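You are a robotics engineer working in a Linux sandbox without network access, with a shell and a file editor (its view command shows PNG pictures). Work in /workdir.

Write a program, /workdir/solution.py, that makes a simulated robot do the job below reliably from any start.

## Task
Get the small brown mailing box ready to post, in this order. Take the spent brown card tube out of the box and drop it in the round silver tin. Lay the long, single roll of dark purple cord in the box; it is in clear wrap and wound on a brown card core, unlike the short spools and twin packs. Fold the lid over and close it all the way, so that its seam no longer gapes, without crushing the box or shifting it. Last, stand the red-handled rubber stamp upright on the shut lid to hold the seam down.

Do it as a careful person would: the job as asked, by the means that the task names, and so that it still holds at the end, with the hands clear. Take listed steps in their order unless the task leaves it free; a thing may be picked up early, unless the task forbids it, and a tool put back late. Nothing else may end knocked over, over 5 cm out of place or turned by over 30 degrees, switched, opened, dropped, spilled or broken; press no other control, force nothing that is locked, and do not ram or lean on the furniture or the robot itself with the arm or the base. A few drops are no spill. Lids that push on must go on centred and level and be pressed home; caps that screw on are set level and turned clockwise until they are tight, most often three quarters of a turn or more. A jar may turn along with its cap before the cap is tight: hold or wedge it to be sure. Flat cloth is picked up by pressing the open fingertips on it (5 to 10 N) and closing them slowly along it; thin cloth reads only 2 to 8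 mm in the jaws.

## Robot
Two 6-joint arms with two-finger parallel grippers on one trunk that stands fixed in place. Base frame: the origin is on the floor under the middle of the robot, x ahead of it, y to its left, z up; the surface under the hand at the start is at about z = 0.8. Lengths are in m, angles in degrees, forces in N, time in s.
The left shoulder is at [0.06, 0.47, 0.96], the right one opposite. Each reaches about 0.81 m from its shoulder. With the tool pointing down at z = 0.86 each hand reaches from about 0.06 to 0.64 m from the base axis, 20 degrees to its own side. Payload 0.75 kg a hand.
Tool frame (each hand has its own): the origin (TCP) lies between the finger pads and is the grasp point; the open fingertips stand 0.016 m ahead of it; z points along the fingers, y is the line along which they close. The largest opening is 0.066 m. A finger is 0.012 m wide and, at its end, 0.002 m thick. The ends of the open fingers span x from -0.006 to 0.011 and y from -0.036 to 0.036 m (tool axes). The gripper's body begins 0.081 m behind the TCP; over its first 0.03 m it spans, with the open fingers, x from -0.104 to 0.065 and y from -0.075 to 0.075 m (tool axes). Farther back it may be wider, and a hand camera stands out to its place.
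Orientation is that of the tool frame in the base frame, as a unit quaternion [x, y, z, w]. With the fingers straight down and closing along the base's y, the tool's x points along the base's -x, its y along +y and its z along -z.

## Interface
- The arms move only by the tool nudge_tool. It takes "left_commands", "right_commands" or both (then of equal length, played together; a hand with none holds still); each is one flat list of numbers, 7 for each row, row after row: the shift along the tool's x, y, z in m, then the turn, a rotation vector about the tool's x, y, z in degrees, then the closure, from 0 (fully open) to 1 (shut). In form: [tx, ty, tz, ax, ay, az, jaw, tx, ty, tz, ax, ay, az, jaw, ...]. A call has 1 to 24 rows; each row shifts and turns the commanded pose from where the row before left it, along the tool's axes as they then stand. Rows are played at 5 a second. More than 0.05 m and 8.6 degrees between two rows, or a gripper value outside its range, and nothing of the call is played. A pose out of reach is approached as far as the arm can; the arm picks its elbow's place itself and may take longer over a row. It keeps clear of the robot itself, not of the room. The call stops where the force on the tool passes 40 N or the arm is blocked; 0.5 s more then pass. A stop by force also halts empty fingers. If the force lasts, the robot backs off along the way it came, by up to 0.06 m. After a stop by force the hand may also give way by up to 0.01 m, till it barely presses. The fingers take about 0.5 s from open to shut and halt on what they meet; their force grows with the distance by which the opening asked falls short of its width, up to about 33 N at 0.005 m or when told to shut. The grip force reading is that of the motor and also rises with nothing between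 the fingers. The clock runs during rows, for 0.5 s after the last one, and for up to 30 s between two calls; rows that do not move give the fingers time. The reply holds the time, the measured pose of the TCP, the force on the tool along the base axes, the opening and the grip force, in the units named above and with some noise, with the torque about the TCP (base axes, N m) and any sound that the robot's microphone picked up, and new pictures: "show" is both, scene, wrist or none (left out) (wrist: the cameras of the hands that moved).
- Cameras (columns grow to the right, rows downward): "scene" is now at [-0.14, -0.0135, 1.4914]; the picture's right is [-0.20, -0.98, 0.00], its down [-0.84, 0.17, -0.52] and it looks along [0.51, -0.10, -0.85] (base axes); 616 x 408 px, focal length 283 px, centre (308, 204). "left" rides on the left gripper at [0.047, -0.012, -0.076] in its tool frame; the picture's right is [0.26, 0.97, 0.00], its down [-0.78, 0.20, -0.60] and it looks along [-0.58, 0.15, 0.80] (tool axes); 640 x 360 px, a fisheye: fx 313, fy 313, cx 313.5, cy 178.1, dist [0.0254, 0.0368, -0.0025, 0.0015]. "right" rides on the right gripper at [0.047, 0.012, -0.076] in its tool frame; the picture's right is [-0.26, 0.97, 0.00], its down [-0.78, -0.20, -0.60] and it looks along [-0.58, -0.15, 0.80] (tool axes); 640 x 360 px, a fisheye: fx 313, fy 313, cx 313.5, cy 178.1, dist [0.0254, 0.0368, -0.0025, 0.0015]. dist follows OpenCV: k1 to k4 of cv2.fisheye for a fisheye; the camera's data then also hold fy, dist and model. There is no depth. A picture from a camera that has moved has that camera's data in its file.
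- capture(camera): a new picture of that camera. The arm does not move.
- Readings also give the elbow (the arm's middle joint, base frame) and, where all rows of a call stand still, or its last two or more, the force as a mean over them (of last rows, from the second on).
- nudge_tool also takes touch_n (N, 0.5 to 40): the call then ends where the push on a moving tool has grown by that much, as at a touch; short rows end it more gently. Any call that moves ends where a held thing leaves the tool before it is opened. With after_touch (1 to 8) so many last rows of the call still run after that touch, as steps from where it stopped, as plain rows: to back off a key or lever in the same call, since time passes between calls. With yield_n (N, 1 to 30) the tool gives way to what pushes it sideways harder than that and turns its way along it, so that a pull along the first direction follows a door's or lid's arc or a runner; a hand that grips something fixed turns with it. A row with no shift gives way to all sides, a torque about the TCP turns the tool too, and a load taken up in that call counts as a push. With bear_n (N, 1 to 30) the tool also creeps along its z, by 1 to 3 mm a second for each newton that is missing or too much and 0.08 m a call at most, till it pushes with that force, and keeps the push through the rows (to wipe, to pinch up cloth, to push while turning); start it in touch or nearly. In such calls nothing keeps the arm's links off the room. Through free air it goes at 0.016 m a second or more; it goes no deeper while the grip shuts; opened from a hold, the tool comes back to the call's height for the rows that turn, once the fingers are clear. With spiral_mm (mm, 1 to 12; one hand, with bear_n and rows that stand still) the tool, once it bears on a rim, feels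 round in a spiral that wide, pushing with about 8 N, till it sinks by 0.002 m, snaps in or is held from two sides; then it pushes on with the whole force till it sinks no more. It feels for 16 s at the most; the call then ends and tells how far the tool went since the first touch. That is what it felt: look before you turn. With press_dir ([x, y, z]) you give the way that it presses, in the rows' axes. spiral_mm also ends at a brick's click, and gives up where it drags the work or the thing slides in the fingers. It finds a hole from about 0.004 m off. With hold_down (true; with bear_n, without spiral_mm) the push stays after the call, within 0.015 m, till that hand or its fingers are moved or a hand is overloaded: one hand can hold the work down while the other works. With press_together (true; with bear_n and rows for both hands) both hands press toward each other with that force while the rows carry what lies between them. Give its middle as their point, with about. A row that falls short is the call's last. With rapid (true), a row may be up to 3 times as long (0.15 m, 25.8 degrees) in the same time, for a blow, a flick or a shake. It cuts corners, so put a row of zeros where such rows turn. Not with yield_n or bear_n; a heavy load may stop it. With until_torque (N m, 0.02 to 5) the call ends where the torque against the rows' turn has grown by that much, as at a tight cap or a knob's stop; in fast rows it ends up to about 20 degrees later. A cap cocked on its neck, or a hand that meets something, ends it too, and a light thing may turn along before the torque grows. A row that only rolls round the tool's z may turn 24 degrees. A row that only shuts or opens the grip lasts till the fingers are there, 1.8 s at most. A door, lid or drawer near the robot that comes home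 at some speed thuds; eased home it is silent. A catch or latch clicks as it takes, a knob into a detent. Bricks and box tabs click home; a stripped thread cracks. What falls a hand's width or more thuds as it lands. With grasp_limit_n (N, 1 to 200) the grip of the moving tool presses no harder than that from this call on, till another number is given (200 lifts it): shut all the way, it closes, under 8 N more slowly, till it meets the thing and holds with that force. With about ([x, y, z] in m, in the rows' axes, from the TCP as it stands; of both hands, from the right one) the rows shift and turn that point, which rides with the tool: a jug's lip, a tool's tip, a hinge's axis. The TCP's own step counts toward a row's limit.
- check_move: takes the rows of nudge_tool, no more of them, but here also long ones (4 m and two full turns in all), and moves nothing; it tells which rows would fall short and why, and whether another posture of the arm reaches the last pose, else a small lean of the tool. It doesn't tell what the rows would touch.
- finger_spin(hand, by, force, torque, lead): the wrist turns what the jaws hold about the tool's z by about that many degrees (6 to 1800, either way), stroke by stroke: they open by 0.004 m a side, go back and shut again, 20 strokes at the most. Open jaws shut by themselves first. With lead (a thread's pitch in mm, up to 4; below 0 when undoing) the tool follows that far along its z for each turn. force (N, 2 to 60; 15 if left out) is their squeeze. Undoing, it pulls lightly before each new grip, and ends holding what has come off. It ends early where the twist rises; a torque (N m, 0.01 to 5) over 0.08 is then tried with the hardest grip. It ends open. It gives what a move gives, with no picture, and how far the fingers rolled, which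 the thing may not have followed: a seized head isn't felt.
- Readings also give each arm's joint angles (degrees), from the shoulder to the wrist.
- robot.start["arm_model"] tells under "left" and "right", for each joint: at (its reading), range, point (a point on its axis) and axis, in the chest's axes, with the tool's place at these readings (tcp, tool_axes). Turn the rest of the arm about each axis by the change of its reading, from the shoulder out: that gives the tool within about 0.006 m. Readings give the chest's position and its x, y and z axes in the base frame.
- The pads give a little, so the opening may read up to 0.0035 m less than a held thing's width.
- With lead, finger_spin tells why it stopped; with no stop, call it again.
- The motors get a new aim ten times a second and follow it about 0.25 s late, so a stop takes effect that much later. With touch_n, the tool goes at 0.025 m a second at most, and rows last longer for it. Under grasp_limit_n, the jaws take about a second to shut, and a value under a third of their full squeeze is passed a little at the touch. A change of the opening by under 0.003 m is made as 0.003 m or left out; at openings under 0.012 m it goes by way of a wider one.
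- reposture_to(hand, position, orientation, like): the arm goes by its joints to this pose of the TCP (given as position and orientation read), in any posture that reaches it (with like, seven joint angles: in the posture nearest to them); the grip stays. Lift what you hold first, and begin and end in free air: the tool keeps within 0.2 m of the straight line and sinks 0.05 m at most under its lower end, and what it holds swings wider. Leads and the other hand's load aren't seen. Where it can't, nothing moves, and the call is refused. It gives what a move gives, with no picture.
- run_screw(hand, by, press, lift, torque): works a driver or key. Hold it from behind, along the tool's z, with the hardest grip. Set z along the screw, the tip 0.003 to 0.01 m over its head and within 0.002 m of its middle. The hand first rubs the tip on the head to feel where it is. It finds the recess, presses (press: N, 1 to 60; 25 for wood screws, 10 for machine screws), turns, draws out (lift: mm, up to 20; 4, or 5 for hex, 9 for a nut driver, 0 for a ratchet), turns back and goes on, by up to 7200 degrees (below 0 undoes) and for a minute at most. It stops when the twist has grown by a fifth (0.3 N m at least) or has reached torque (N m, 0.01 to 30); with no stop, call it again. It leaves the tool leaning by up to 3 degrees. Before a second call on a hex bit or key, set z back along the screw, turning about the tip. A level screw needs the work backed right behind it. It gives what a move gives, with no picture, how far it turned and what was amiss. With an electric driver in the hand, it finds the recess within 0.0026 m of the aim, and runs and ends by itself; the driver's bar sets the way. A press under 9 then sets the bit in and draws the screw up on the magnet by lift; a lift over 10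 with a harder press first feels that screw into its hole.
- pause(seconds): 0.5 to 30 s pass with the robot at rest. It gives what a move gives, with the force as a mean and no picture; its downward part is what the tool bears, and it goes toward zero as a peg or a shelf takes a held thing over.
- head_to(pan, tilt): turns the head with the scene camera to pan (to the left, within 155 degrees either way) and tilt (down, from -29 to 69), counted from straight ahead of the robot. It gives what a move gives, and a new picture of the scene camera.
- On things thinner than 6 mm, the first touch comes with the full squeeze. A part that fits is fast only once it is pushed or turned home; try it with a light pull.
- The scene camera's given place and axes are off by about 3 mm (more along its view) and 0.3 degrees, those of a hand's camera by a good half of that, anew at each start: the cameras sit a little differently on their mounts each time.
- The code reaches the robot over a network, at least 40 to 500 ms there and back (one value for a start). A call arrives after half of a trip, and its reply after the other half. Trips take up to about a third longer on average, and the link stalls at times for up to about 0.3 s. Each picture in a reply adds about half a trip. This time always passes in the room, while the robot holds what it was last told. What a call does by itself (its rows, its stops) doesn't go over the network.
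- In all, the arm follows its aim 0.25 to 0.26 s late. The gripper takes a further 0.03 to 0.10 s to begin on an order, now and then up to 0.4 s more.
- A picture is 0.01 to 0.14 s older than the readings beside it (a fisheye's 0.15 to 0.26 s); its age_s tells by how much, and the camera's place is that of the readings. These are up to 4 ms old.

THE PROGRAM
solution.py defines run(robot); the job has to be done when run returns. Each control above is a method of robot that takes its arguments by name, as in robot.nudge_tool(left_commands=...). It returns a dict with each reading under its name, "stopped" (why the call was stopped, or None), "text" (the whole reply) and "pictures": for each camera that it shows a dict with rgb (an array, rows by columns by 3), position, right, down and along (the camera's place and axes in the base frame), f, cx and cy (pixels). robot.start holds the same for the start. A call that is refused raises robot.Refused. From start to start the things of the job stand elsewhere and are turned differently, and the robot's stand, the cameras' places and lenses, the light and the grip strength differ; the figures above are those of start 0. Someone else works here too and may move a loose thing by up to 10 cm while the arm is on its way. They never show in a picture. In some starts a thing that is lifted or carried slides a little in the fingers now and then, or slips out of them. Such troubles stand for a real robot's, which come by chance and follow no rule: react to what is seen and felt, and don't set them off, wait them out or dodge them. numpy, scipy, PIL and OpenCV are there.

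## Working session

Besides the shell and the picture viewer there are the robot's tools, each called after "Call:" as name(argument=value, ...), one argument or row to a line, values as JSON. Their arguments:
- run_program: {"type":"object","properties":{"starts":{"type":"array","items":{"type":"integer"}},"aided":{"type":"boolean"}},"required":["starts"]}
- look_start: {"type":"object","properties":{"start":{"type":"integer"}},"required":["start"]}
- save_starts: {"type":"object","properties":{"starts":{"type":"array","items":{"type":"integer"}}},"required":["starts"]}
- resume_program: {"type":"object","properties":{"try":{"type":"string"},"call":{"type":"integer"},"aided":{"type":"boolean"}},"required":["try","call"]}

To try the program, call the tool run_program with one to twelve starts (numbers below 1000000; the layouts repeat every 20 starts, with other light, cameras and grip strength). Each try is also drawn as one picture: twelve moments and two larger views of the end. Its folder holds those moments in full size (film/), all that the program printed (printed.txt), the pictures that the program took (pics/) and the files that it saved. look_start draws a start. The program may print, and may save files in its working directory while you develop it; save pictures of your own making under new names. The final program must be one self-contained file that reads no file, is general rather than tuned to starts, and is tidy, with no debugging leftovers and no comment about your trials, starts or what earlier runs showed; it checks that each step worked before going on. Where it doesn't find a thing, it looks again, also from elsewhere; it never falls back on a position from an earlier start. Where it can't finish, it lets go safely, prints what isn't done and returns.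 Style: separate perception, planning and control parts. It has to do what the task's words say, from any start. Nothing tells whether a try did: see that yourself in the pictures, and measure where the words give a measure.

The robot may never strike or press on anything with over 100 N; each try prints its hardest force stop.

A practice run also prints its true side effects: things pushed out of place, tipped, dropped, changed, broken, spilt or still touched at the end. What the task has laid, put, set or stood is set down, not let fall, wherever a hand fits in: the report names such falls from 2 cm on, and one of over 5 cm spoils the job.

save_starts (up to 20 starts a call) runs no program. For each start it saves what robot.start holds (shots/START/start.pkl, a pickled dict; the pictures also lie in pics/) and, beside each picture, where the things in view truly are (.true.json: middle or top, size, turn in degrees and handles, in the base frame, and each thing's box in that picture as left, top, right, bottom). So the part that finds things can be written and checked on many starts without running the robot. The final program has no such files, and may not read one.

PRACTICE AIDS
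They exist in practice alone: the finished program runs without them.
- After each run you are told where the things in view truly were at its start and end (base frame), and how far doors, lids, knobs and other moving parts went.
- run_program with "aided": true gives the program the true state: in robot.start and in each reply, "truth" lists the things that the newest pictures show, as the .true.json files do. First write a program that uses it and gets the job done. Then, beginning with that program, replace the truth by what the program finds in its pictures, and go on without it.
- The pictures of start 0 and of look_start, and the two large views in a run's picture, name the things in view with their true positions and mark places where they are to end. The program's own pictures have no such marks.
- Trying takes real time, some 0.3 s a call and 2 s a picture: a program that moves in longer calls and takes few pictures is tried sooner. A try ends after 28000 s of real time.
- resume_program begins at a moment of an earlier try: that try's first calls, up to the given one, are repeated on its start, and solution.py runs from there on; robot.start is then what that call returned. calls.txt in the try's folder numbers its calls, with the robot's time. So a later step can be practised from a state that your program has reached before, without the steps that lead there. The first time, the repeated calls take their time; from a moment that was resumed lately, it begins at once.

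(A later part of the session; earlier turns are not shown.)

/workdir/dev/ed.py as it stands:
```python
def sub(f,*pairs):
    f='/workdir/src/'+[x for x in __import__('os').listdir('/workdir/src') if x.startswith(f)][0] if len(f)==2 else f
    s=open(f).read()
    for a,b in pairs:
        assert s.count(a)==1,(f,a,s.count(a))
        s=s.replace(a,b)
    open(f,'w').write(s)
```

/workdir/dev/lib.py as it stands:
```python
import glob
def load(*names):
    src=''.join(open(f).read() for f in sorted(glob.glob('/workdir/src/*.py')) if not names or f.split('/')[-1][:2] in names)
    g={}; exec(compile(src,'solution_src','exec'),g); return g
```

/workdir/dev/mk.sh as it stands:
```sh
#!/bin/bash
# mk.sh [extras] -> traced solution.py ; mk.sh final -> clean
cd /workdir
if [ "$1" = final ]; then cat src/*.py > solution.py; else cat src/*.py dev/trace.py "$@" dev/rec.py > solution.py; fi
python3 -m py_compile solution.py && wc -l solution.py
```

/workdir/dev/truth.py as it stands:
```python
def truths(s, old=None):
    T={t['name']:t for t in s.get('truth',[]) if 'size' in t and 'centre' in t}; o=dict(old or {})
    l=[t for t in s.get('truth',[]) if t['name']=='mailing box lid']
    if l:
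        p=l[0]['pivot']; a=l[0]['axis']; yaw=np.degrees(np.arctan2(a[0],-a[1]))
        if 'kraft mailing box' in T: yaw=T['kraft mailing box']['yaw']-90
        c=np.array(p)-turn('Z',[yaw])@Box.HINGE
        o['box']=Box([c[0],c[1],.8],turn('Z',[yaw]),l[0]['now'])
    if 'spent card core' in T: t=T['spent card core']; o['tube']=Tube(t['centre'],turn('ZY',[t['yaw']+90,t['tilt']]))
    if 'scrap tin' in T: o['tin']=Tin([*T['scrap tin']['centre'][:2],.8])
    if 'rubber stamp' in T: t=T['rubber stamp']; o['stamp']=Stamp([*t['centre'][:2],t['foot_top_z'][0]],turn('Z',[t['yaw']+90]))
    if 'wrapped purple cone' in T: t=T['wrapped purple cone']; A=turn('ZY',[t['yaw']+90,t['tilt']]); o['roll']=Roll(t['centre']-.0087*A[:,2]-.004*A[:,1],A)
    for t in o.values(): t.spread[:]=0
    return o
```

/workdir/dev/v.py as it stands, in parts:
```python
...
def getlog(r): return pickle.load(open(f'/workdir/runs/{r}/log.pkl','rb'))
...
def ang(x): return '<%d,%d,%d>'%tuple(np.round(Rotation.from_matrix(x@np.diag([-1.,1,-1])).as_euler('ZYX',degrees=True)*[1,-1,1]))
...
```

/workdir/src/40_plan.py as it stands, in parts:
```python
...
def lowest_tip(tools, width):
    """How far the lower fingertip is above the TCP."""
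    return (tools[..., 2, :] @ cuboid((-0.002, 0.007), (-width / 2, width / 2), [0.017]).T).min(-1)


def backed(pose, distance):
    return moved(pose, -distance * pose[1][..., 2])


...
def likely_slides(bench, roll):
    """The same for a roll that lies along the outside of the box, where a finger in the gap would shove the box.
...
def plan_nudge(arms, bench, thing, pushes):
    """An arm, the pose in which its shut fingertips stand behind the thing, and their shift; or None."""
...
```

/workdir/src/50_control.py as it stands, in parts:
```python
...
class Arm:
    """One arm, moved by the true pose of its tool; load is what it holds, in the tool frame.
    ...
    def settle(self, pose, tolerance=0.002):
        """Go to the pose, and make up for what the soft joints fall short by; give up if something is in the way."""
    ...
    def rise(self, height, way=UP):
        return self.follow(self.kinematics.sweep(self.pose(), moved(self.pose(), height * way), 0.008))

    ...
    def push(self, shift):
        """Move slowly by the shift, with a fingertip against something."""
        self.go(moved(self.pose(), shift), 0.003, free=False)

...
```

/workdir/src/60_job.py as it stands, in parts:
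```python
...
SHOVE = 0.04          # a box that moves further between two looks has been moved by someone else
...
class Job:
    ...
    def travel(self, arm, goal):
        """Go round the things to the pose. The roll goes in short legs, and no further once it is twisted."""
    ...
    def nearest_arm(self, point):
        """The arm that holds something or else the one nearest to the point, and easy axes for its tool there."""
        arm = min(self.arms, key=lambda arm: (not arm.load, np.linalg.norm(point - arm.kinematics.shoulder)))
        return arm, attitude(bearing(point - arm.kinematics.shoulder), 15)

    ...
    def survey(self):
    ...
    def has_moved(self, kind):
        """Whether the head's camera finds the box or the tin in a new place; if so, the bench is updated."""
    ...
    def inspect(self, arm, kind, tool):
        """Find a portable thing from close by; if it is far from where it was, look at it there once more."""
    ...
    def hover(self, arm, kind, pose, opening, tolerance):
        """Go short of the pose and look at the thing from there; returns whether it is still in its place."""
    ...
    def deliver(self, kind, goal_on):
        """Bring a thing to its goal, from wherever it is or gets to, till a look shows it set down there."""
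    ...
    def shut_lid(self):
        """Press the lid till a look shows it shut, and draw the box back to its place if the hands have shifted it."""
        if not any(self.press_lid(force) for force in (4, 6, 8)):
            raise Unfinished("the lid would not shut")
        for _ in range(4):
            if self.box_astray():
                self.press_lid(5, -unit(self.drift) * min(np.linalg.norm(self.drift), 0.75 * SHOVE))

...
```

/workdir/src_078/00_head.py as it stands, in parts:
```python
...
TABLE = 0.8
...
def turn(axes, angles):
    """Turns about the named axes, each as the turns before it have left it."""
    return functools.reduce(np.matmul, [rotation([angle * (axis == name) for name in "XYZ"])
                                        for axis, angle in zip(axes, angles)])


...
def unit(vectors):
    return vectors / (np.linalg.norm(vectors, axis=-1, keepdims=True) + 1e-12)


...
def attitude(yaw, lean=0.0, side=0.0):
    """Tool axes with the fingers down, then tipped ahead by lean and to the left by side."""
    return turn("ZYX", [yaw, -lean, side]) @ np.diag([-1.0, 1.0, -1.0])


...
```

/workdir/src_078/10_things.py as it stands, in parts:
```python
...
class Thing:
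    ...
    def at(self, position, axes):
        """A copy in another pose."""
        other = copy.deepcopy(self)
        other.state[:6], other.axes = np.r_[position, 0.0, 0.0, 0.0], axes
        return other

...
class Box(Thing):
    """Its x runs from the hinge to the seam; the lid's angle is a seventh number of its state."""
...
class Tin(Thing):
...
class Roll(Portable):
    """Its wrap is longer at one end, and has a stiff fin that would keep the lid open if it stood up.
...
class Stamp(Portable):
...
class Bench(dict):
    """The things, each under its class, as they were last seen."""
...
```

```bash
cd /workdir/dev; cat > e9.py <<'EOF'
from ed import sub
sub('50',
('''        """Move by the shift while bearing down, so that what is under the fingertips comes along."""
        axes = self.pose()[1]
''','''        """Move by the shift and the joints' play while bearing down, so that what is under the tips comes along."""
        axes, shift = self.pose()[1], shift + 0.006 * unit(shift)
'''))
sub('60',('ASTRAY = 0.012        #','ASTRAY = 0.01         #'),('0.75 * SHOVE','0.7 * SHOVE'))
EOF
python3 e9.py; cat > stage_wall.py <<'EOF'


# practice only: the hand itself first pushes the roll up to the box, to rehearse getting it from there
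def _stage():
    def do(self):
        self.survey()
        self.deliver(Tube, in_tin)
        rng = np.random.default_rng(int(abs(self.robot.start['left_position'][0] * 1e4 + self.robot.start['right_joint angles'][0] * 77)))
        arm, tool = self.nearest_arm(self.bench[Roll].middle())
        self.inspect(arm, Roll, tool)
        middle, box = self.bench[Roll].pose()[0], self.bench[Box].pose()[0]
        target = np.array([box[0] + rng.uniform(0.0, 0.045), box[1] + 0.07 + rng.uniform(0.018, 0.026), middle[2]])
        tip = middle + [rng.uniform(-0.002, 0.003), 0.048, 0]
        plan = plan_nudge(self.arms, self.bench, self.bench[Roll], [(tip, np.array([0, -0.05, 0]))])
        arm, pose, _ = plan
        self.hover(arm, Roll, pose, 0.03, 0.01)
        pose = np.r_[tip[:2], TABLE + 0.006 - lowest_tip(attitude(-90, 10), 0.03)], attitude(-90, 10)
        self.travel(arm, backed(pose, 0.04)); arm.settle(backed(pose, 0.02)); arm.settle(pose)
        arm.push(np.array([0, -0.016, 0])); arm.push(target - middle)
        arm.push(np.array([0, 0.01, 0])); arm.rise(0.06)
        self.has_moved(Box); self.drift = np.zeros(3)
        print(' %3d STAGED' % (len(REC.log) - 1))
        self.bench[Roll] = self.bench[Roll].at(target, self.bench[Roll].pose()[1])
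        self.deliver(Roll, in_box); self.shut_lid(); self.steps = []
    Job.do = do
_stage()
EOF
cat > n14.py <<'EOF'
from v import *
rng=np.random.default_rng(1); log=getlog('083_start385')
class R: start=log[0]
log[0]['arm_model']=getlog('073_start354')[0]['arm_model']
arms=[Arm(R,s) for s in('left','right')]
n=0
for k in range(40):
    yb=rng.choice([0,.05,.1]); b=Bench(); b[Box]=Box(np.array([.39,yb,.8])); b[Tin]=Tin(np.array([.42,yb-.14,.8])); b[Stamp]=Stamp(np.array([.3,yb-.25,.8]))
    side=rng.choice(['left','left','left','front']); a=rng.normal()*9
    gap=0.016+0.05*abs(np.sin(np.radians(a)))+rng.uniform(0,0.014)
    p,yaw=((np.array([.39+rng.uniform(-.04,.06),yb+.07+gap,.8152]),a) if side=='left' else (np.array([.442+gap,yb+rng.uniform(0,.07),.8152]),90+a))
    r=Roll(p,turn('ZY',[yaw,90])); b[Roll]=r; t=time.time(); ps=likely_slides(b,r); pl=ps and plan_nudge(arms,b,r,ps)
    print(side,(p-[.39,yb,0])[:2].round(3),'a%d'%a,len(ps),pl and (pl[0].side,ang(pl[1][1]),pl[2][:2].round(3)),'%.1fs'%(time.time()-t))
EOF
python3 n14.py | sed 's/array//' | cut -c1-100; cd ..; bash dev/mk.sh dev/stage_wall.py
```

```text
left [0.055 0.094] a7 0 [] 0.0s
left [0.001 0.101] a4 4 ('left', '<-75,18,-24>', ([0.088, 0.014])) 0.5s
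left [0.014 0.099] a2 4 ('left', '<-75,18,-16>', ([0.078, 0.011])) 0.3s
left [0.005 0.092] a-1 4 ('left', '<-75,18,-16>', ([0.089, 0.006])) 0.2s
left [-0.014  0.091] a-2 4 ('left', '<-75,18,-24>', ([0.109, 0.005])) 0.3s
front [0.077 0.069] a-2 3 ('right', '<180,10,-24>', ([0.006, 0.044])) 0.4s
front [0.09  0.019] a-17 0 [] 0.0s
left [0.022 0.089] a1 4 ('left', '<-75,26,-8>', ([0.068, 0.009])) 0.3s
front [0.097 0.003] a18 0 [] 0.0s
left [0.024 0.1  ] a-14 4 ('left', '<-75,10,-8>', ([ 0.078, -0.013])) 0.1s
front [0.077 0.059] a-6 3 ('left', '<180,2,8>', ([0.005, 0.049])) 0.5s
left [-0.025  0.097] a0 4 ('left', '<-90,10,0>', ([-0.069,  0.005])) 0.5s
front [0.086 0.013] a8 4 ('left', '<-165,2,0>', ([ 0.02 , -0.087])) 0.2s
front [0.073 0.06 ] a-4 3 ('left', '<180,18,24>', ([0.008, 0.048])) 0.6s
front [0.075 0.019] a0 4 ('left', '<-105,18,0>', ([0.009, 0.094])) 0.5s
left [0.044 0.098] a2 4 ('left', '<-75,26,0>', ([0.049, 0.006])) 0.2s
left [0.041 0.099] a-4 4 ('left', '<-75,18,0>', ([0.054, 0.001])) 0.1s
front [0.077 0.063] a2 4 ('left', '<-180,-6,0>', ([0.002, 0.049])) 0.3s
left [0.027 0.092] a6 4 ('left', '<-75,34,-16>', ([0.063, 0.013])) 0.4s
front [0.092 0.046] a-13 0 [] 0.0s
left [0.043 0.09 ] a1 4 ('left', '<-75,26,0>', ([0.049, 0.006])) 0.4s
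left [-0.002  0.094] a6 4 ('left', '<-75,18,-24>', ([0.092, 0.018])) 0.5s
left [-0.     0.092] a4 4 ('left', '<-75,18,-24>', ([0.093, 0.015])) 0.3s
left [-0.029  0.094] a-2 4 ('left', '<-90,18,0>', ([-0.063,  0.008])) 0.3s
left [0.025 0.096] a0 4 ('left', '<-75,18,-8>', ([0.069, 0.007])) 0.3s
left [0.041 0.102] a7 4 ('left', '<-75,26,0>', ([0.048, 0.011])) 0.4s
left [0.06  0.092] a3 0 [] 0.0s
left [-0.014  0.088] a-1 4 ('left', '<-60,18,-24>', ([0.109, 0.008])) 0.7s
front [0.076 0.026] a7 4 ('left', '<180,-6,8>', ([-0.004,  0.089])) 0.7s
left [0.019 0.096] a4 4 ('left', '<-75,18,-16>', ([0.073, 0.012])) 0.4s
front [0.085 0.031] a-13 3 ('left', '<180,10,24>', ([0.018, 0.072])) 0.6s
left [-0.012  0.097] a-9 4 ('left', '<-75,10,-24>', ([ 0.109, -0.007])) 0.4s
left [0.057 0.098] a-4 0 [] 0.0s
front [0.081 0.042] a2 4 ('left', '<-180,-6,0>', ([0.003, 0.069])) 0.3s
front [0.082 0.005] a-8 4 ('right', '<90,18,0>', ([0.015, 0.103])) 0.6s
left [0.011 0.099] a13 4 ('left', '<-60,26,-16>', ([0.075, 0.025])) 0.5s
front [0.082 0.037] a-3 4 ('right', '<105,18,0>', ([0.011, 0.073])) 0.4s
left [-0.01   0.101] a-10 4 ('left', '<75,-22,0>', ([ 0.109, -0.01 ])) 0.2s
front [0.081 0.016] a-8 4 ('left', '<0,10,0>', ([ 0.005, -0.134])) 0.6s
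front [0.083 0.044] a1 4 ('right', '<180,-6,-8>', ([0.004, 0.069])) 0.3s
1947 solution.py
```

```bash
cd /workdir; ls; cat dev/mk.sh; cat dev/stage_wall.py; wc -l src/*.py
```

```text
__pycache__
dev
pics
runs
shots
solution.py
src
src_017
src_033
src_040
src_046
src_055
src_069
src_070
src_078
start0
#!/bin/bash
# mk.sh [extras] -> traced solution.py ; mk.sh final -> clean
cd /workdir
if [ "$1" = final ]; then cat src/*.py > solution.py; else cat src/*.py dev/trace.py "$@" dev/rec.py > solution.py; fi
python3 -m py_compile solution.py && wc -l solution.py


# practice only: the hand itself first pushes the roll up to the box, to rehearse getting it from there
def _stage():
    def do(self):
        self.survey()
        self.deliver(Tube, in_tin)
        rng = np.random.default_rng(int(abs(self.robot.start['left_position'][0] * 1e4 + self.robot.start['right_joint angles'][0] * 77)))
        arm, tool = self.nearest_arm(self.bench[Roll].middle())
        self.inspect(arm, Roll, tool)
        middle, box = self.bench[Roll].pose()[0], self.bench[Box].pose()[0]
        target = np.array([box[0] + rng.uniform(0.0, 0.045), box[1] + 0.07 + rng.uniform(0.018, 0.026), middle[2]])
        tip = middle + [rng.uniform(-0.002, 0.003), 0.048, 0]
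        plan = plan_nudge(self.arms, self.bench, self.bench[Roll], [(tip, np.array([0, -0.05, 0]))])
        arm, pose, _ = plan
        self.hover(arm, Roll, pose, 0.03, 0.01)
        pose = np.r_[tip[:2], TABLE + 0.006 - lowest_tip(attitude(-90, 10), 0.03)], attitude(-90, 10)
        self.travel(arm, backed(pose, 0.04)); arm.settle(backed(pose, 0.02)); arm.settle(pose)
        arm.push(np.array([0, -0.016, 0])); arm.push(target - middle)
        arm.push(np.array([0, 0.01, 0])); arm.rise(0.06)
        self.has_moved(Box); self.drift = np.zeros(3)
        print(' %3d STAGED' % (len(REC.log) - 1))
        self.bench[Roll] = self.bench[Roll].at(target, self.bench[Roll].pose()[1])
        self.deliver(Roll, in_box); self.shut_lid(); self.steps = []
    Job.do = do
_stage()
  117 src/00_head.py
  304 src/10_things.py
  257 src/20_see.py
  124 src/30_find.py
  412 src/40_plan.py
  178 src/50_control.py
  455 src/60_job.py
 1847 total
```

```bash
cd /workdir; cat src/60_job.py
```

```text
# ======================================================================== the job

# How far the joints' offsets may be off: before any look, after one elsewhere, and after one close by.
UNKNOWN = np.array([1.2, 1.2, 1.5, 2.0, 2.0, 3.0])
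ROUGH = np.array([0.4, 0.4, 0.4, 1.0, 1.0, 1.0])
FINE = np.array([0.15, 0.15, 0.15, 0.3, 0.3, 0.3])
SEEN = 0.5            # the least rating of a sighting that is believed
SURE = 0.65           # and of one that says that the box or the tin has moved
SHUT = 2.2            # the most that the lid's angle may measure when it is shut
ASTRAY = 0.01         # how far the box may measure from its place
SHOVE = 0.04          # a box that moves further between two looks has been moved by someone else
DANGLING = TABLE + 0.14      # at this height of the hand, a load clears the walls however it hangs


class Unfinished(Exception):
    """The job can't go on."""


def in_tin(bench):
    spot = np.r_[bench[Tin].state[:2], TABLE + Tin.FLOOR]
    return Goal(spot, None, np.outer([0.005, 0.011, 0.017, 0.035], UP), TABLE + Tin.HEIGHT, Tin)


def in_box(bench):
    """The hand goes in and out at a slant, to get under the flap of the open lid."""
    position, (ahead, across, _) = bench[Box].pose()[0], bench[Box].pose()[1].T
    return Goal(position + (Box.FLOOR + 0.002) * UP, np.outer([1, -1], across),
                np.outer(np.arange(-0.012, 0.007, 0.002), ahead), TABLE + Box.HEIGHT, Box, UP + 0.3 * ahead)


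def on_lid(bench):
    spot = placed(bench[Box].opened(0).lid(), [0.069, 0, 0.001])
    return Goal(spot, UP[None], np.zeros((1, 3)), spot[2], Box)


def arrived(bench, thing, goal):
    """Whether the thing rests, pointing as it should, in or on the goal's landmark."""
    corners, axis = np.concatenate(thing.corners()), thing.pose()[1][:, 2]
    if goal.rim > goal.spot[2]:
        return bench[goal.landmark].inset(corners).min() > -0.006 and corners[:, 2].max() < goal.rim + 0.003
    return np.linalg.norm((thing.middle() - goal.spot)[:2]) < 0.02 and (goal.ways @ axis).max() > 0.98


class Job:
    def __init__(self, robot):
        self.robot, self.bench, self.calibrations = robot, Bench(), {}
        self.drift = np.zeros(3)      # how far the hands have shifted the box
        self.arms = [Arm(robot, side) for side in ("left", "right")]
        self.steps = [("drop the card tube in the tin", lambda: self.deliver(Tube, in_tin)),
                      ("lay the roll of cord in the box", lambda: self.deliver(Roll, in_box)),
                      ("close the lid", self.shut_lid),
                      ("stand the stamp on the lid", lambda: self.deliver(Stamp, on_lid))]

    # ---------------------------------------------------------------- getting about

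    def travel(self, arm, goal):
        """Go round the things to the pose. The roll goes in short legs, and no further once it is twisted."""
        for other in self.arms:
            if other is not arm and goal is not arm.home:
                self.park(other)
        points, room = hand_points(arm.width(), arm.load), Room(self.bench.blocks(type(arm.load)) + Bench.STOCK)
        for _ in range(3):
            way = route(arm.kinematics, arm.pose(), goal, points, room, 0.015 if arm.load else 0.03)
            leg = 4 if isinstance(arm.load, Roll) else len(way)
            if all(arm.twisted() or arm.follow(way[first:first + leg]) for first in range(0, len(way), leg)):
                return
        raise Unfinished(f"the {arm.side} arm is blocked")

    def park(self, arm):
        if arm.distance(arm.home) > 0.06:
            self.travel(arm, arm.home)

    def nearest_arm(self, point):
        """The arm that holds something or else the one nearest to the point, and easy axes for its tool there."""
        arm = min(self.arms, key=lambda arm: (not arm.load, np.linalg.norm(point - arm.kinematics.shoulder)))
        return arm, attitude(bearing(point - arm.kinematics.shoulder), 15)

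    # ---------------------------------------------------------------- looking

    def look_at(self, arm, point, tool, distance, spread):
        pose = viewpoint(arm, self.bench, point, tool, distance)
        if pose:
            self.travel(arm, pose)
            if not arm.load:
                arm.grip(arm.OPEN)
        return self.look(arm, spread)

    def look(self, arm, spread):
        """The hand's view; it also shows where the hand's load is now."""
        view = arm.look(spread)
        if arm.load:
            sighting = find_in_hand(view, arm.load)
            if sighting.rating > 0.35:
                arm.load = sighting.thing
            self.bench[type(arm.load)] = arm.placed_load()
        return view

    def overview(self, pan=0, tilt=52):
        return View(self.robot.head_to(pan=pan, tilt=tilt)["pictures"]["scene"])

    def further_views(self, near, small):
        """Views from the head, unless the thing is small, and from the hands over all of the bench."""
        for pan, tilt in () if small else ((0, 52), (25, 42), (-25, 42)):
            for arm in self.arms:
                self.park(arm)
            yield self.overview(pan, tilt)
        spots = [near, *cuboid((0.28, 0.44), np.arange(-0.4, 0.41, 0.16), [TABLE + 0.02])]
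        for spot in sorted(spots, key=lambda spot: np.linalg.norm(spot - near)):
            arm, tool = self.nearest_arm(spot)
            if not arm.load:
                yield self.look_at(arm, spot, attitude(heading(tool), -10), 0.28, FINE)

    def search(self, kind):
        """Put the thing on the bench wherever it seems to be, and yield each time, till no view is left."""
        near = self.bench[kind].middle() if kind in self.bench else np.r_[WORK_AREA.mean(0), TABLE]
        for view in self.further_views(near, kind is Tube):
            sighting = find(view, self.bench, kind, near, 1.0)
            if sighting.rating > SEEN:
                self.bench[kind] = sighting.thing
                yield
        raise Unfinished(f"the {kind.NAME} is nowhere to be seen")

    def survey(self):
        for arm in self.arms:
            self.park(arm)
        view, middle = self.overview(), np.r_[WORK_AREA.mean(0), TABLE]
        for kind in (Box, Tin, Stamp, Roll):
            sighting = find(view, self.bench, kind, middle, 1.0)
            if sighting.rating > SEEN:
                self.bench[kind] = sighting.thing
            else:
                next(self.search(kind))
        self.bench[Tube] = Tube(placed(self.bench[Box].pose(), UP * (Box.FLOOR + Tube.LENGTH / 2)))

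    def has_moved(self, kind):
        """Whether the head's camera finds the box or the tin in a new place; if so, the bench is updated."""
        before = self.bench[kind]
        sighting = find(self.overview(), self.bench, kind, before.middle(), 0.03)
        shifted = np.linalg.norm(sighting.thing.corners()[0] - before.corners()[0], axis=1).max() > 0.006
        if sighting.rating < (SURE if shifted else SEEN):      # an arm may be in the way
            next(self.search(kind))
        elif shifted:
            self.bench[kind] = before.at(*sighting.thing.pose())
        shift = self.bench[kind].pose()[0] - before.pose()[0]
        if kind is Box and np.linalg.norm(shift) < SHOVE:
            self.drift += shift * [1, 1, 0]
        return self.bench[kind] is not before

    def calibrate(self, arm):
        """Look at the box from the hand and from the head, which gives the arm's offsets and the lid's angle."""
        hints = self.search(Box)
        for _ in range(6):
            point, across = self.bench[Box].middle() + 0.015 * UP, self.bench[Box].pose()[1][:, 1] * -arm.home[0][1]
            view = self.look_at(arm, point, attitude(bearing(across), 20), 0.28, UNKNOWN)
            if self.has_moved(Box) and np.linalg.norm((self.bench[Box].middle() - point)[:2]) > 0.02:
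                continue
            sighting = align(view, self.bench, Box, 0.03, (-8, -4, 0, 4, 8))
            if sighting.rating > SEEN:
                self.bench[Box] = self.bench[Box].opened(sighting.thing.angle)
                arm.offsets = self.calibrations[arm] = sighting.error
                return
            next(hints)
        raise Unfinished("the mailing box can't be made out")

    def still_there(self, arm, view, kind, tolerance):
        """Whether the hand's view shows the thing about where it was; if so, it corrects the arm's offsets."""
        sighting = align(view, self.bench, kind, 0.015)
        there = sighting.rating > SEEN and np.linalg.norm(view.tool(sighting.error)[0] - view.tool()[0]) < tolerance
        if there:
            arm.offsets = view.error = sighting.error
        return there

    def in_place(self, arm, view, kind):
        """Whether the box or the tin is where it was, as the hand's view or else the head shows it."""
        if not self.still_there(arm, view, kind, 0.012):
            if self.has_moved(kind):
                return False
            self.still_there(arm, view, kind, 0.02)
        return True

    def inspect(self, arm, kind, tool):
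        """Find a portable thing from close by; if it is far from where it was, look at it there once more."""
        hints, followed = self.search(kind), False
        while True:
            if arm not in self.calibrations:
                self.calibrate(arm)
            arm.offsets = self.calibrations[arm]
            point = self.bench[kind].middle()
            holder = self.bench.holder(point)
            target = (point + self.bench[holder or kind].middle()) / 2
            view = self.look_at(arm, target, attitude(heading(tool), kind.LEAN), 0.23 if holder is Box else 0.19, ROUGH)
            if holder:
                self.in_place(arm, view, holder)
            view.spread = FINE / 3
            sighting = find(view, self.bench, kind, point, 0.13)
            if sighting.rating > SEEN:
                self.bench[kind] = read_label(view, sighting.thing) if kind is Roll else sighting.thing
                if followed or np.linalg.norm(sighting.thing.middle() - point) < 0.05:
                    return
                followed = True
            else:
                next(hints)
                arm, tool = self.nearest_arm(self.bench[kind].middle())

    # ---------------------------------------------------------------- handling

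    def hover(self, arm, kind, pose, opening, tolerance):
        """Go short of the pose and look at the thing from there; returns whether it is still in its place."""
        if arm not in self.calibrations:
            self.calibrate(arm)
        arm.offsets = self.calibrations[arm]
        arm.grip(opening)
        self.travel(arm, backed(pose, HOVER))
        arm.settle(backed(pose, HOVER), 0.004)
        return self.still_there(arm, self.look(arm, ROUGH), kind, tolerance)

    def pick(self, arm, kind, grasp, misses):
        """Take the thing; returns whether the fingers got it. After two misses it needn't show in the last look."""
        thing = self.bench[kind]
        if not self.hover(arm, kind, grasp, self.bench.opening(thing), 0.008 + 0.003 * misses) and misses < 2:
            return False
        if self.close_in(arm, grasp, thing):
            arm.grip(0, thing.SQUEEZE)
            if arm.holds(thing):
                arm.load, arm.taken_at = in_hand(arm.pose(), thing), arm.width()
                arm.rise(0.025)
                arm.offsets = self.calibrations[arm]
                return True
            arm.grip(self.bench.opening(thing))
        arm.go(backed(grasp, HOVER))
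        return False

    def nudge(self, kind, pushes):
        """Get the thing into the open by one of the pushes; returns whether a hand could get there."""
        plan = pushes and plan_nudge(self.arms, self.bench, self.bench[kind], pushes)
        if not plan:
            return False
        arm, pose, shift = plan
        self.hover(arm, kind, pose, 0, 0.01)
        if arm.settle(backed(pose, 0.022)) and arm.go(moved(pose, 0.008 * UP), 0.004, free=False):
            arm.bear_down(0.002, 2)
            arm.push(shift + max(pose[0][2] - arm.pose()[0][2], 0) * UP)
        arm.rise(HOVER, -pose[1][:, 2])
        self.bench[kind] = self.bench[kind].at(*moved(self.bench[kind].pose(), shift / 2))
        return True

    def tip_over(self, arm):
        """Set the roll down in the open, and brush the fin of its wrap down with the tip of an open finger."""
        if not self.put_aside(arm) or self.bench[Roll].middle()[2] > TABLE + 2.5 * Roll.RADIUS:
            return      # it hung askew, so it has to be looked for first
        arm.grip(arm.OPEN)
        room, points, tool = Room(self.bench.blocks(Roll) + Bench.STOCK), hand_points(arm.OPEN), arm.pose()[1]
        tool = swing(tool[:, 1], unit(tool[:, 1] * [1, 1, 0])) @ tool
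        start = np.r_[arm.pose()[0][:2], TABLE + 2.3 * Roll.RADIUS - lowest_tip(tool, arm.OPEN)], tool
        stroke = max(np.outer([0.08, -0.08], tool[:, 1]),
                     key=lambda stroke: room.clearance(moved(start, stroke), points) - 0.01 * stroke[0])
        if room.clearance(moved(start, stroke), points) > 0.005 and arm.go(start) and arm.settle(start):
            arm.push(stroke)
        arm.rise(HOVER)
        self.bench[Roll] = self.bench[Roll].at(*moved(self.bench[Roll].pose(), stroke / 2))

    def close_in(self, arm, grasp, thing):
        """Bring the open fingers to the grasp; where that is low over the floor, they go down to touch it."""
        if not arm.settle(backed(grasp, HOVER / 2 + 0.005)):
            return False
        floor = float(self.bench.floor(thing.middle(), type(thing)))
        low = grasp[0][2] + lowest_tip(grasp[1], arm.width()) < floor + 0.012
        if low and (floor == TABLE or isinstance(thing, Roll)):
            return arm.go(moved(grasp, 0.008 * UP)) and arm.feel_floor(floor)
        return arm.settle(grasp)

    def put(self, arm, goal_on, tool):
        """Set the load down at the goal and let go of it; returns whether that could be done."""
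        kind = type(arm.load)
        for _ in range(5):
            goal, room = goal_on(self.bench), Room(self.bench.blocks(kind))
            _, release = plan_release(arm, room, arm.load, goal, arm.span(), tool)
            if not release:
                return False
            if kind is Roll:
                self.turn_load(arm, room, release[1])
            self.travel(arm, over_rim(release, arm.load, goal))
            if arm.twisted():
                return False
            view, tool = self.look(arm, ROUGH), release[1]
            if goal.landmark and not self.in_place(arm, view, goal.landmark):
                continue
            _, release = plan_release(arm, room, arm.load, goal, arm.span(), tool)
            if not release or degrees_between(tool, release[1]) > 12:
                continue
            if not goal.landmark:
                arm.settle(over_rim(release, arm.load, goal), 0.005)
                self.set_down(arm, UP)
                return True
            if self.lower(arm, release, goal):
                self.leave(arm, goal.rim - goal.spot[2] + 0.04, goal.exit)
                return True
        return False

    def leave(self, arm, height, way):
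        """Let go of the load, and take the hand away from it."""
        self.bench[type(arm.load)] = arm.placed_load()
        arm.let_go()
        arm.rise(height, way)

    def set_down(self, arm, way=None):
        """Let the load down by feel on whatever is right under it; the hand leaves that way, or else backward."""
        point = arm.placed_load().middle()
        arm.sink(point[2] - self.bench.floor(point, type(arm.load)))
        self.leave(arm, HOVER, -arm.pose()[1][:, 2] if way is None else way)

    def turn_load(self, arm, room, tool):
        """Turn a long load on the spot if there is room, so that it passes over the box's wall end on."""
        turned = arm.pose()[0], tool
        if (degrees_between(arm.pose()[1], tool) > 30 and arm.kinematics.strain(turned) < 12
                and not room.risk([turned], hand_points(arm.width(), arm.load), 0.015)):
            self.travel(arm, turned)

    def lower(self, arm, release, goal):
        """Bring the load down to the release; if it meets something on the way, go back up."""
        hover = over_rim(release, arm.load, goal)
        done = arm.settle(hover, 0.005) and arm.settle(moved(hover, -0.012 * goal.exit))
        if goal.rim > goal.spot[2]:
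            done = done and arm.go(release, 0.005, free=False)
        elif done:
            arm.sink(arm.pose()[0][2] - release[0][2] + 0.002)
        if done and arm.pose()[0][2] - release[0][2] < 0.015:
            return True
        arm.go(hover)
        return False

    def put_aside(self, arm):
        """Set the load down on a bare spot of the bench; returns False if that had to be done by feel alone."""
        thing = arm.placed_load()
        ways = np.array([sign * axes[:, 2] for _, axes in thing.STANCES for sign in (1, -1)])
        tilts = abs(ways[:, 2] - thing.axes[2, 2])
        spots = free_spots(self.bench, type(thing), thing.middle())
        for spot in spots:
            if self.put(arm, lambda bench: on_bench(spot, ways[tilts < tilts.min() + 0.01]), arm.pose()[1]):
                return True
        if spots and self.bench.holder(arm.pose()[0]):
            for spot in (arm.pose()[0], spots[0]):
                arm.go((np.r_[spot[:2], DANGLING], arm.pose()[1]), 0.015)
        self.set_down(arm)
        return False

    def note_slip(self, arm):
        """Expect the load on whatever is under the hand, and take the hand away; returns how far the load fell."""
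        kind, point = type(arm.load), arm.placed_load().middle()
        height, axes = kind.STANCES[0]
        self.bench[kind], arm.load = kind(np.r_[point[:2], self.bench.floor(point, kind) + height], axes), None
        arm.rise(0.05)
        return point[2] - self.bench[kind].middle()[2]

    def press_lid(self, force, shift=None):
        """Fold the lid over with a fingertip, press it home and drag it by any shift; returns whether it is shut."""
        arm, stroke = plan_fold(self.arms, self.bench)
        if not arm:
            raise Unfinished("no hand can get at the lid")
        arm.grip(0, 5)
        self.travel(arm, stroke[0])
        if arm.follow(stroke, free=False):
            arm.bear_down(0.006, force)
            if shift is not None:
                arm.drag(shift, force)
        self.bench[Box] = self.bench[Box].opened(0)
        arm.rise(0.04)
        self.calibrate(arm)
        from_head = find(self.overview(), self.bench, Box, self.bench[Box].middle(), 0.01).thing
        return (self.bench[Box].angle + from_head.angle) / 2 < SHUT

    # ---------------------------------------------------------------- the steps

    def deliver(self, kind, goal_on):
        """Bring a thing to its goal, from wherever it is or gets to, till a look shows it set down there."""
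        room = Room(self.bench.blocks(kind))
        holds = plan_holds(self.arms, self.bench, room, self.bench[kind])
        plan = plan_transfer(holds, room, self.bench[kind], goal_on(self.bench))
        arm, tool = (plan.arm, plan.grasp[1]) if plan.arm else self.nearest_arm(self.bench[kind].middle())
        misses, fallen, upside_down = 0, False, False
        for tries in range(16):
            if tries and not arrived(self.bench, self.bench[kind], goal_on(self.bench)):
                for container in (Box, Tin):
                    self.has_moved(container)
            self.inspect(arm, kind, tool)
            thing, goal = self.bench[kind], goal_on(self.bench)
            there = arrived(self.bench, thing, goal)
            if there and (not fallen and (thing.flat or upside_down) or tries > 9):
                return
            if kind is Roll and tries < 10 and self.nudge(kind, likely_slides(self.bench, thing)):
                upside_down = False
                continue
            plan = (plan_lift if there else plan_move)(self.arms, self.bench, thing, goal)
            if not plan.arm or misses > 2:
                if not self.nudge(kind, likely_pushes(self.bench, thing)) and not there:
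                    break
                misses, upside_down = 0, False
                continue
            arm, tool = plan.arm, plan.grasp[1]
            try:
                if not self.pick(arm, kind, plan.grasp, misses):
                    misses += 1
                    continue
                upside_down = not thing.flat and arm.taken_at > Roll.ON_EDGE
                misses, fallen, tool = 0, False, plan.release[1]
                if not (thing.flat or upside_down):
                    self.tip_over(arm)
                elif there:
                    self.set_down(arm)
                elif not self.put(arm, goal_on if plan.goal is goal else lambda bench: plan.goal, tool):
                    self.put_aside(arm)
            except Slipped:
                fallen, upside_down = self.note_slip(arm) > 0.035 and kind is not Tube, False
        raise Unfinished(f"the {kind.NAME} would not get to its place")

    def shut_lid(self):
        """Press the lid till a look shows it shut, and draw the box back to its place if the hands have shifted it."""
        if not any(self.press_lid(force) for force in (4, 6, 8)):
            raise Unfinished("the lid would not shut")
        for _ in range(4):
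            if self.box_astray():
                self.press_lid(5, -unit(self.drift) * min(np.linalg.norm(self.drift), 0.7 * SHOVE))

    def box_astray(self):
        return np.linalg.norm(self.drift) > ASTRAY

    def do(self):
        self.survey()
        while self.steps:
            self.steps[0][1]()
            self.steps.pop(0)

    def withdraw(self):
        """Leave both hands empty and clear of the things."""
        for arm in self.arms:
            try:
                if arm.load:
                    self.put_aside(arm)
            except Slipped:
                self.note_slip(arm)
            except Unfinished:
                self.set_down(arm)
        for arm in self.arms:
            self.park(arm)


def run(robot):
    job = Job(robot)
    for stage in (job.do, job.withdraw):
        try:
            stage()
        except (Unfinished, Slipped, robot.Refused) as trouble:
            print(f"Stopped: {trouble}.")
    undone = [name for name, _ in job.steps] + (["leave the box in its place"] if job.box_astray() else [])
    print(f"Not done: {'; '.join(undone)}." if undone else "The box is ready to post.")
```

```bash
cd /workdir; bash dev/mk.sh dev/stage_wall.py; ls runs | tail -5
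```

```text
1947 solution.py
081_start394
081_start395
082_start385
083_start385
084_start385
```

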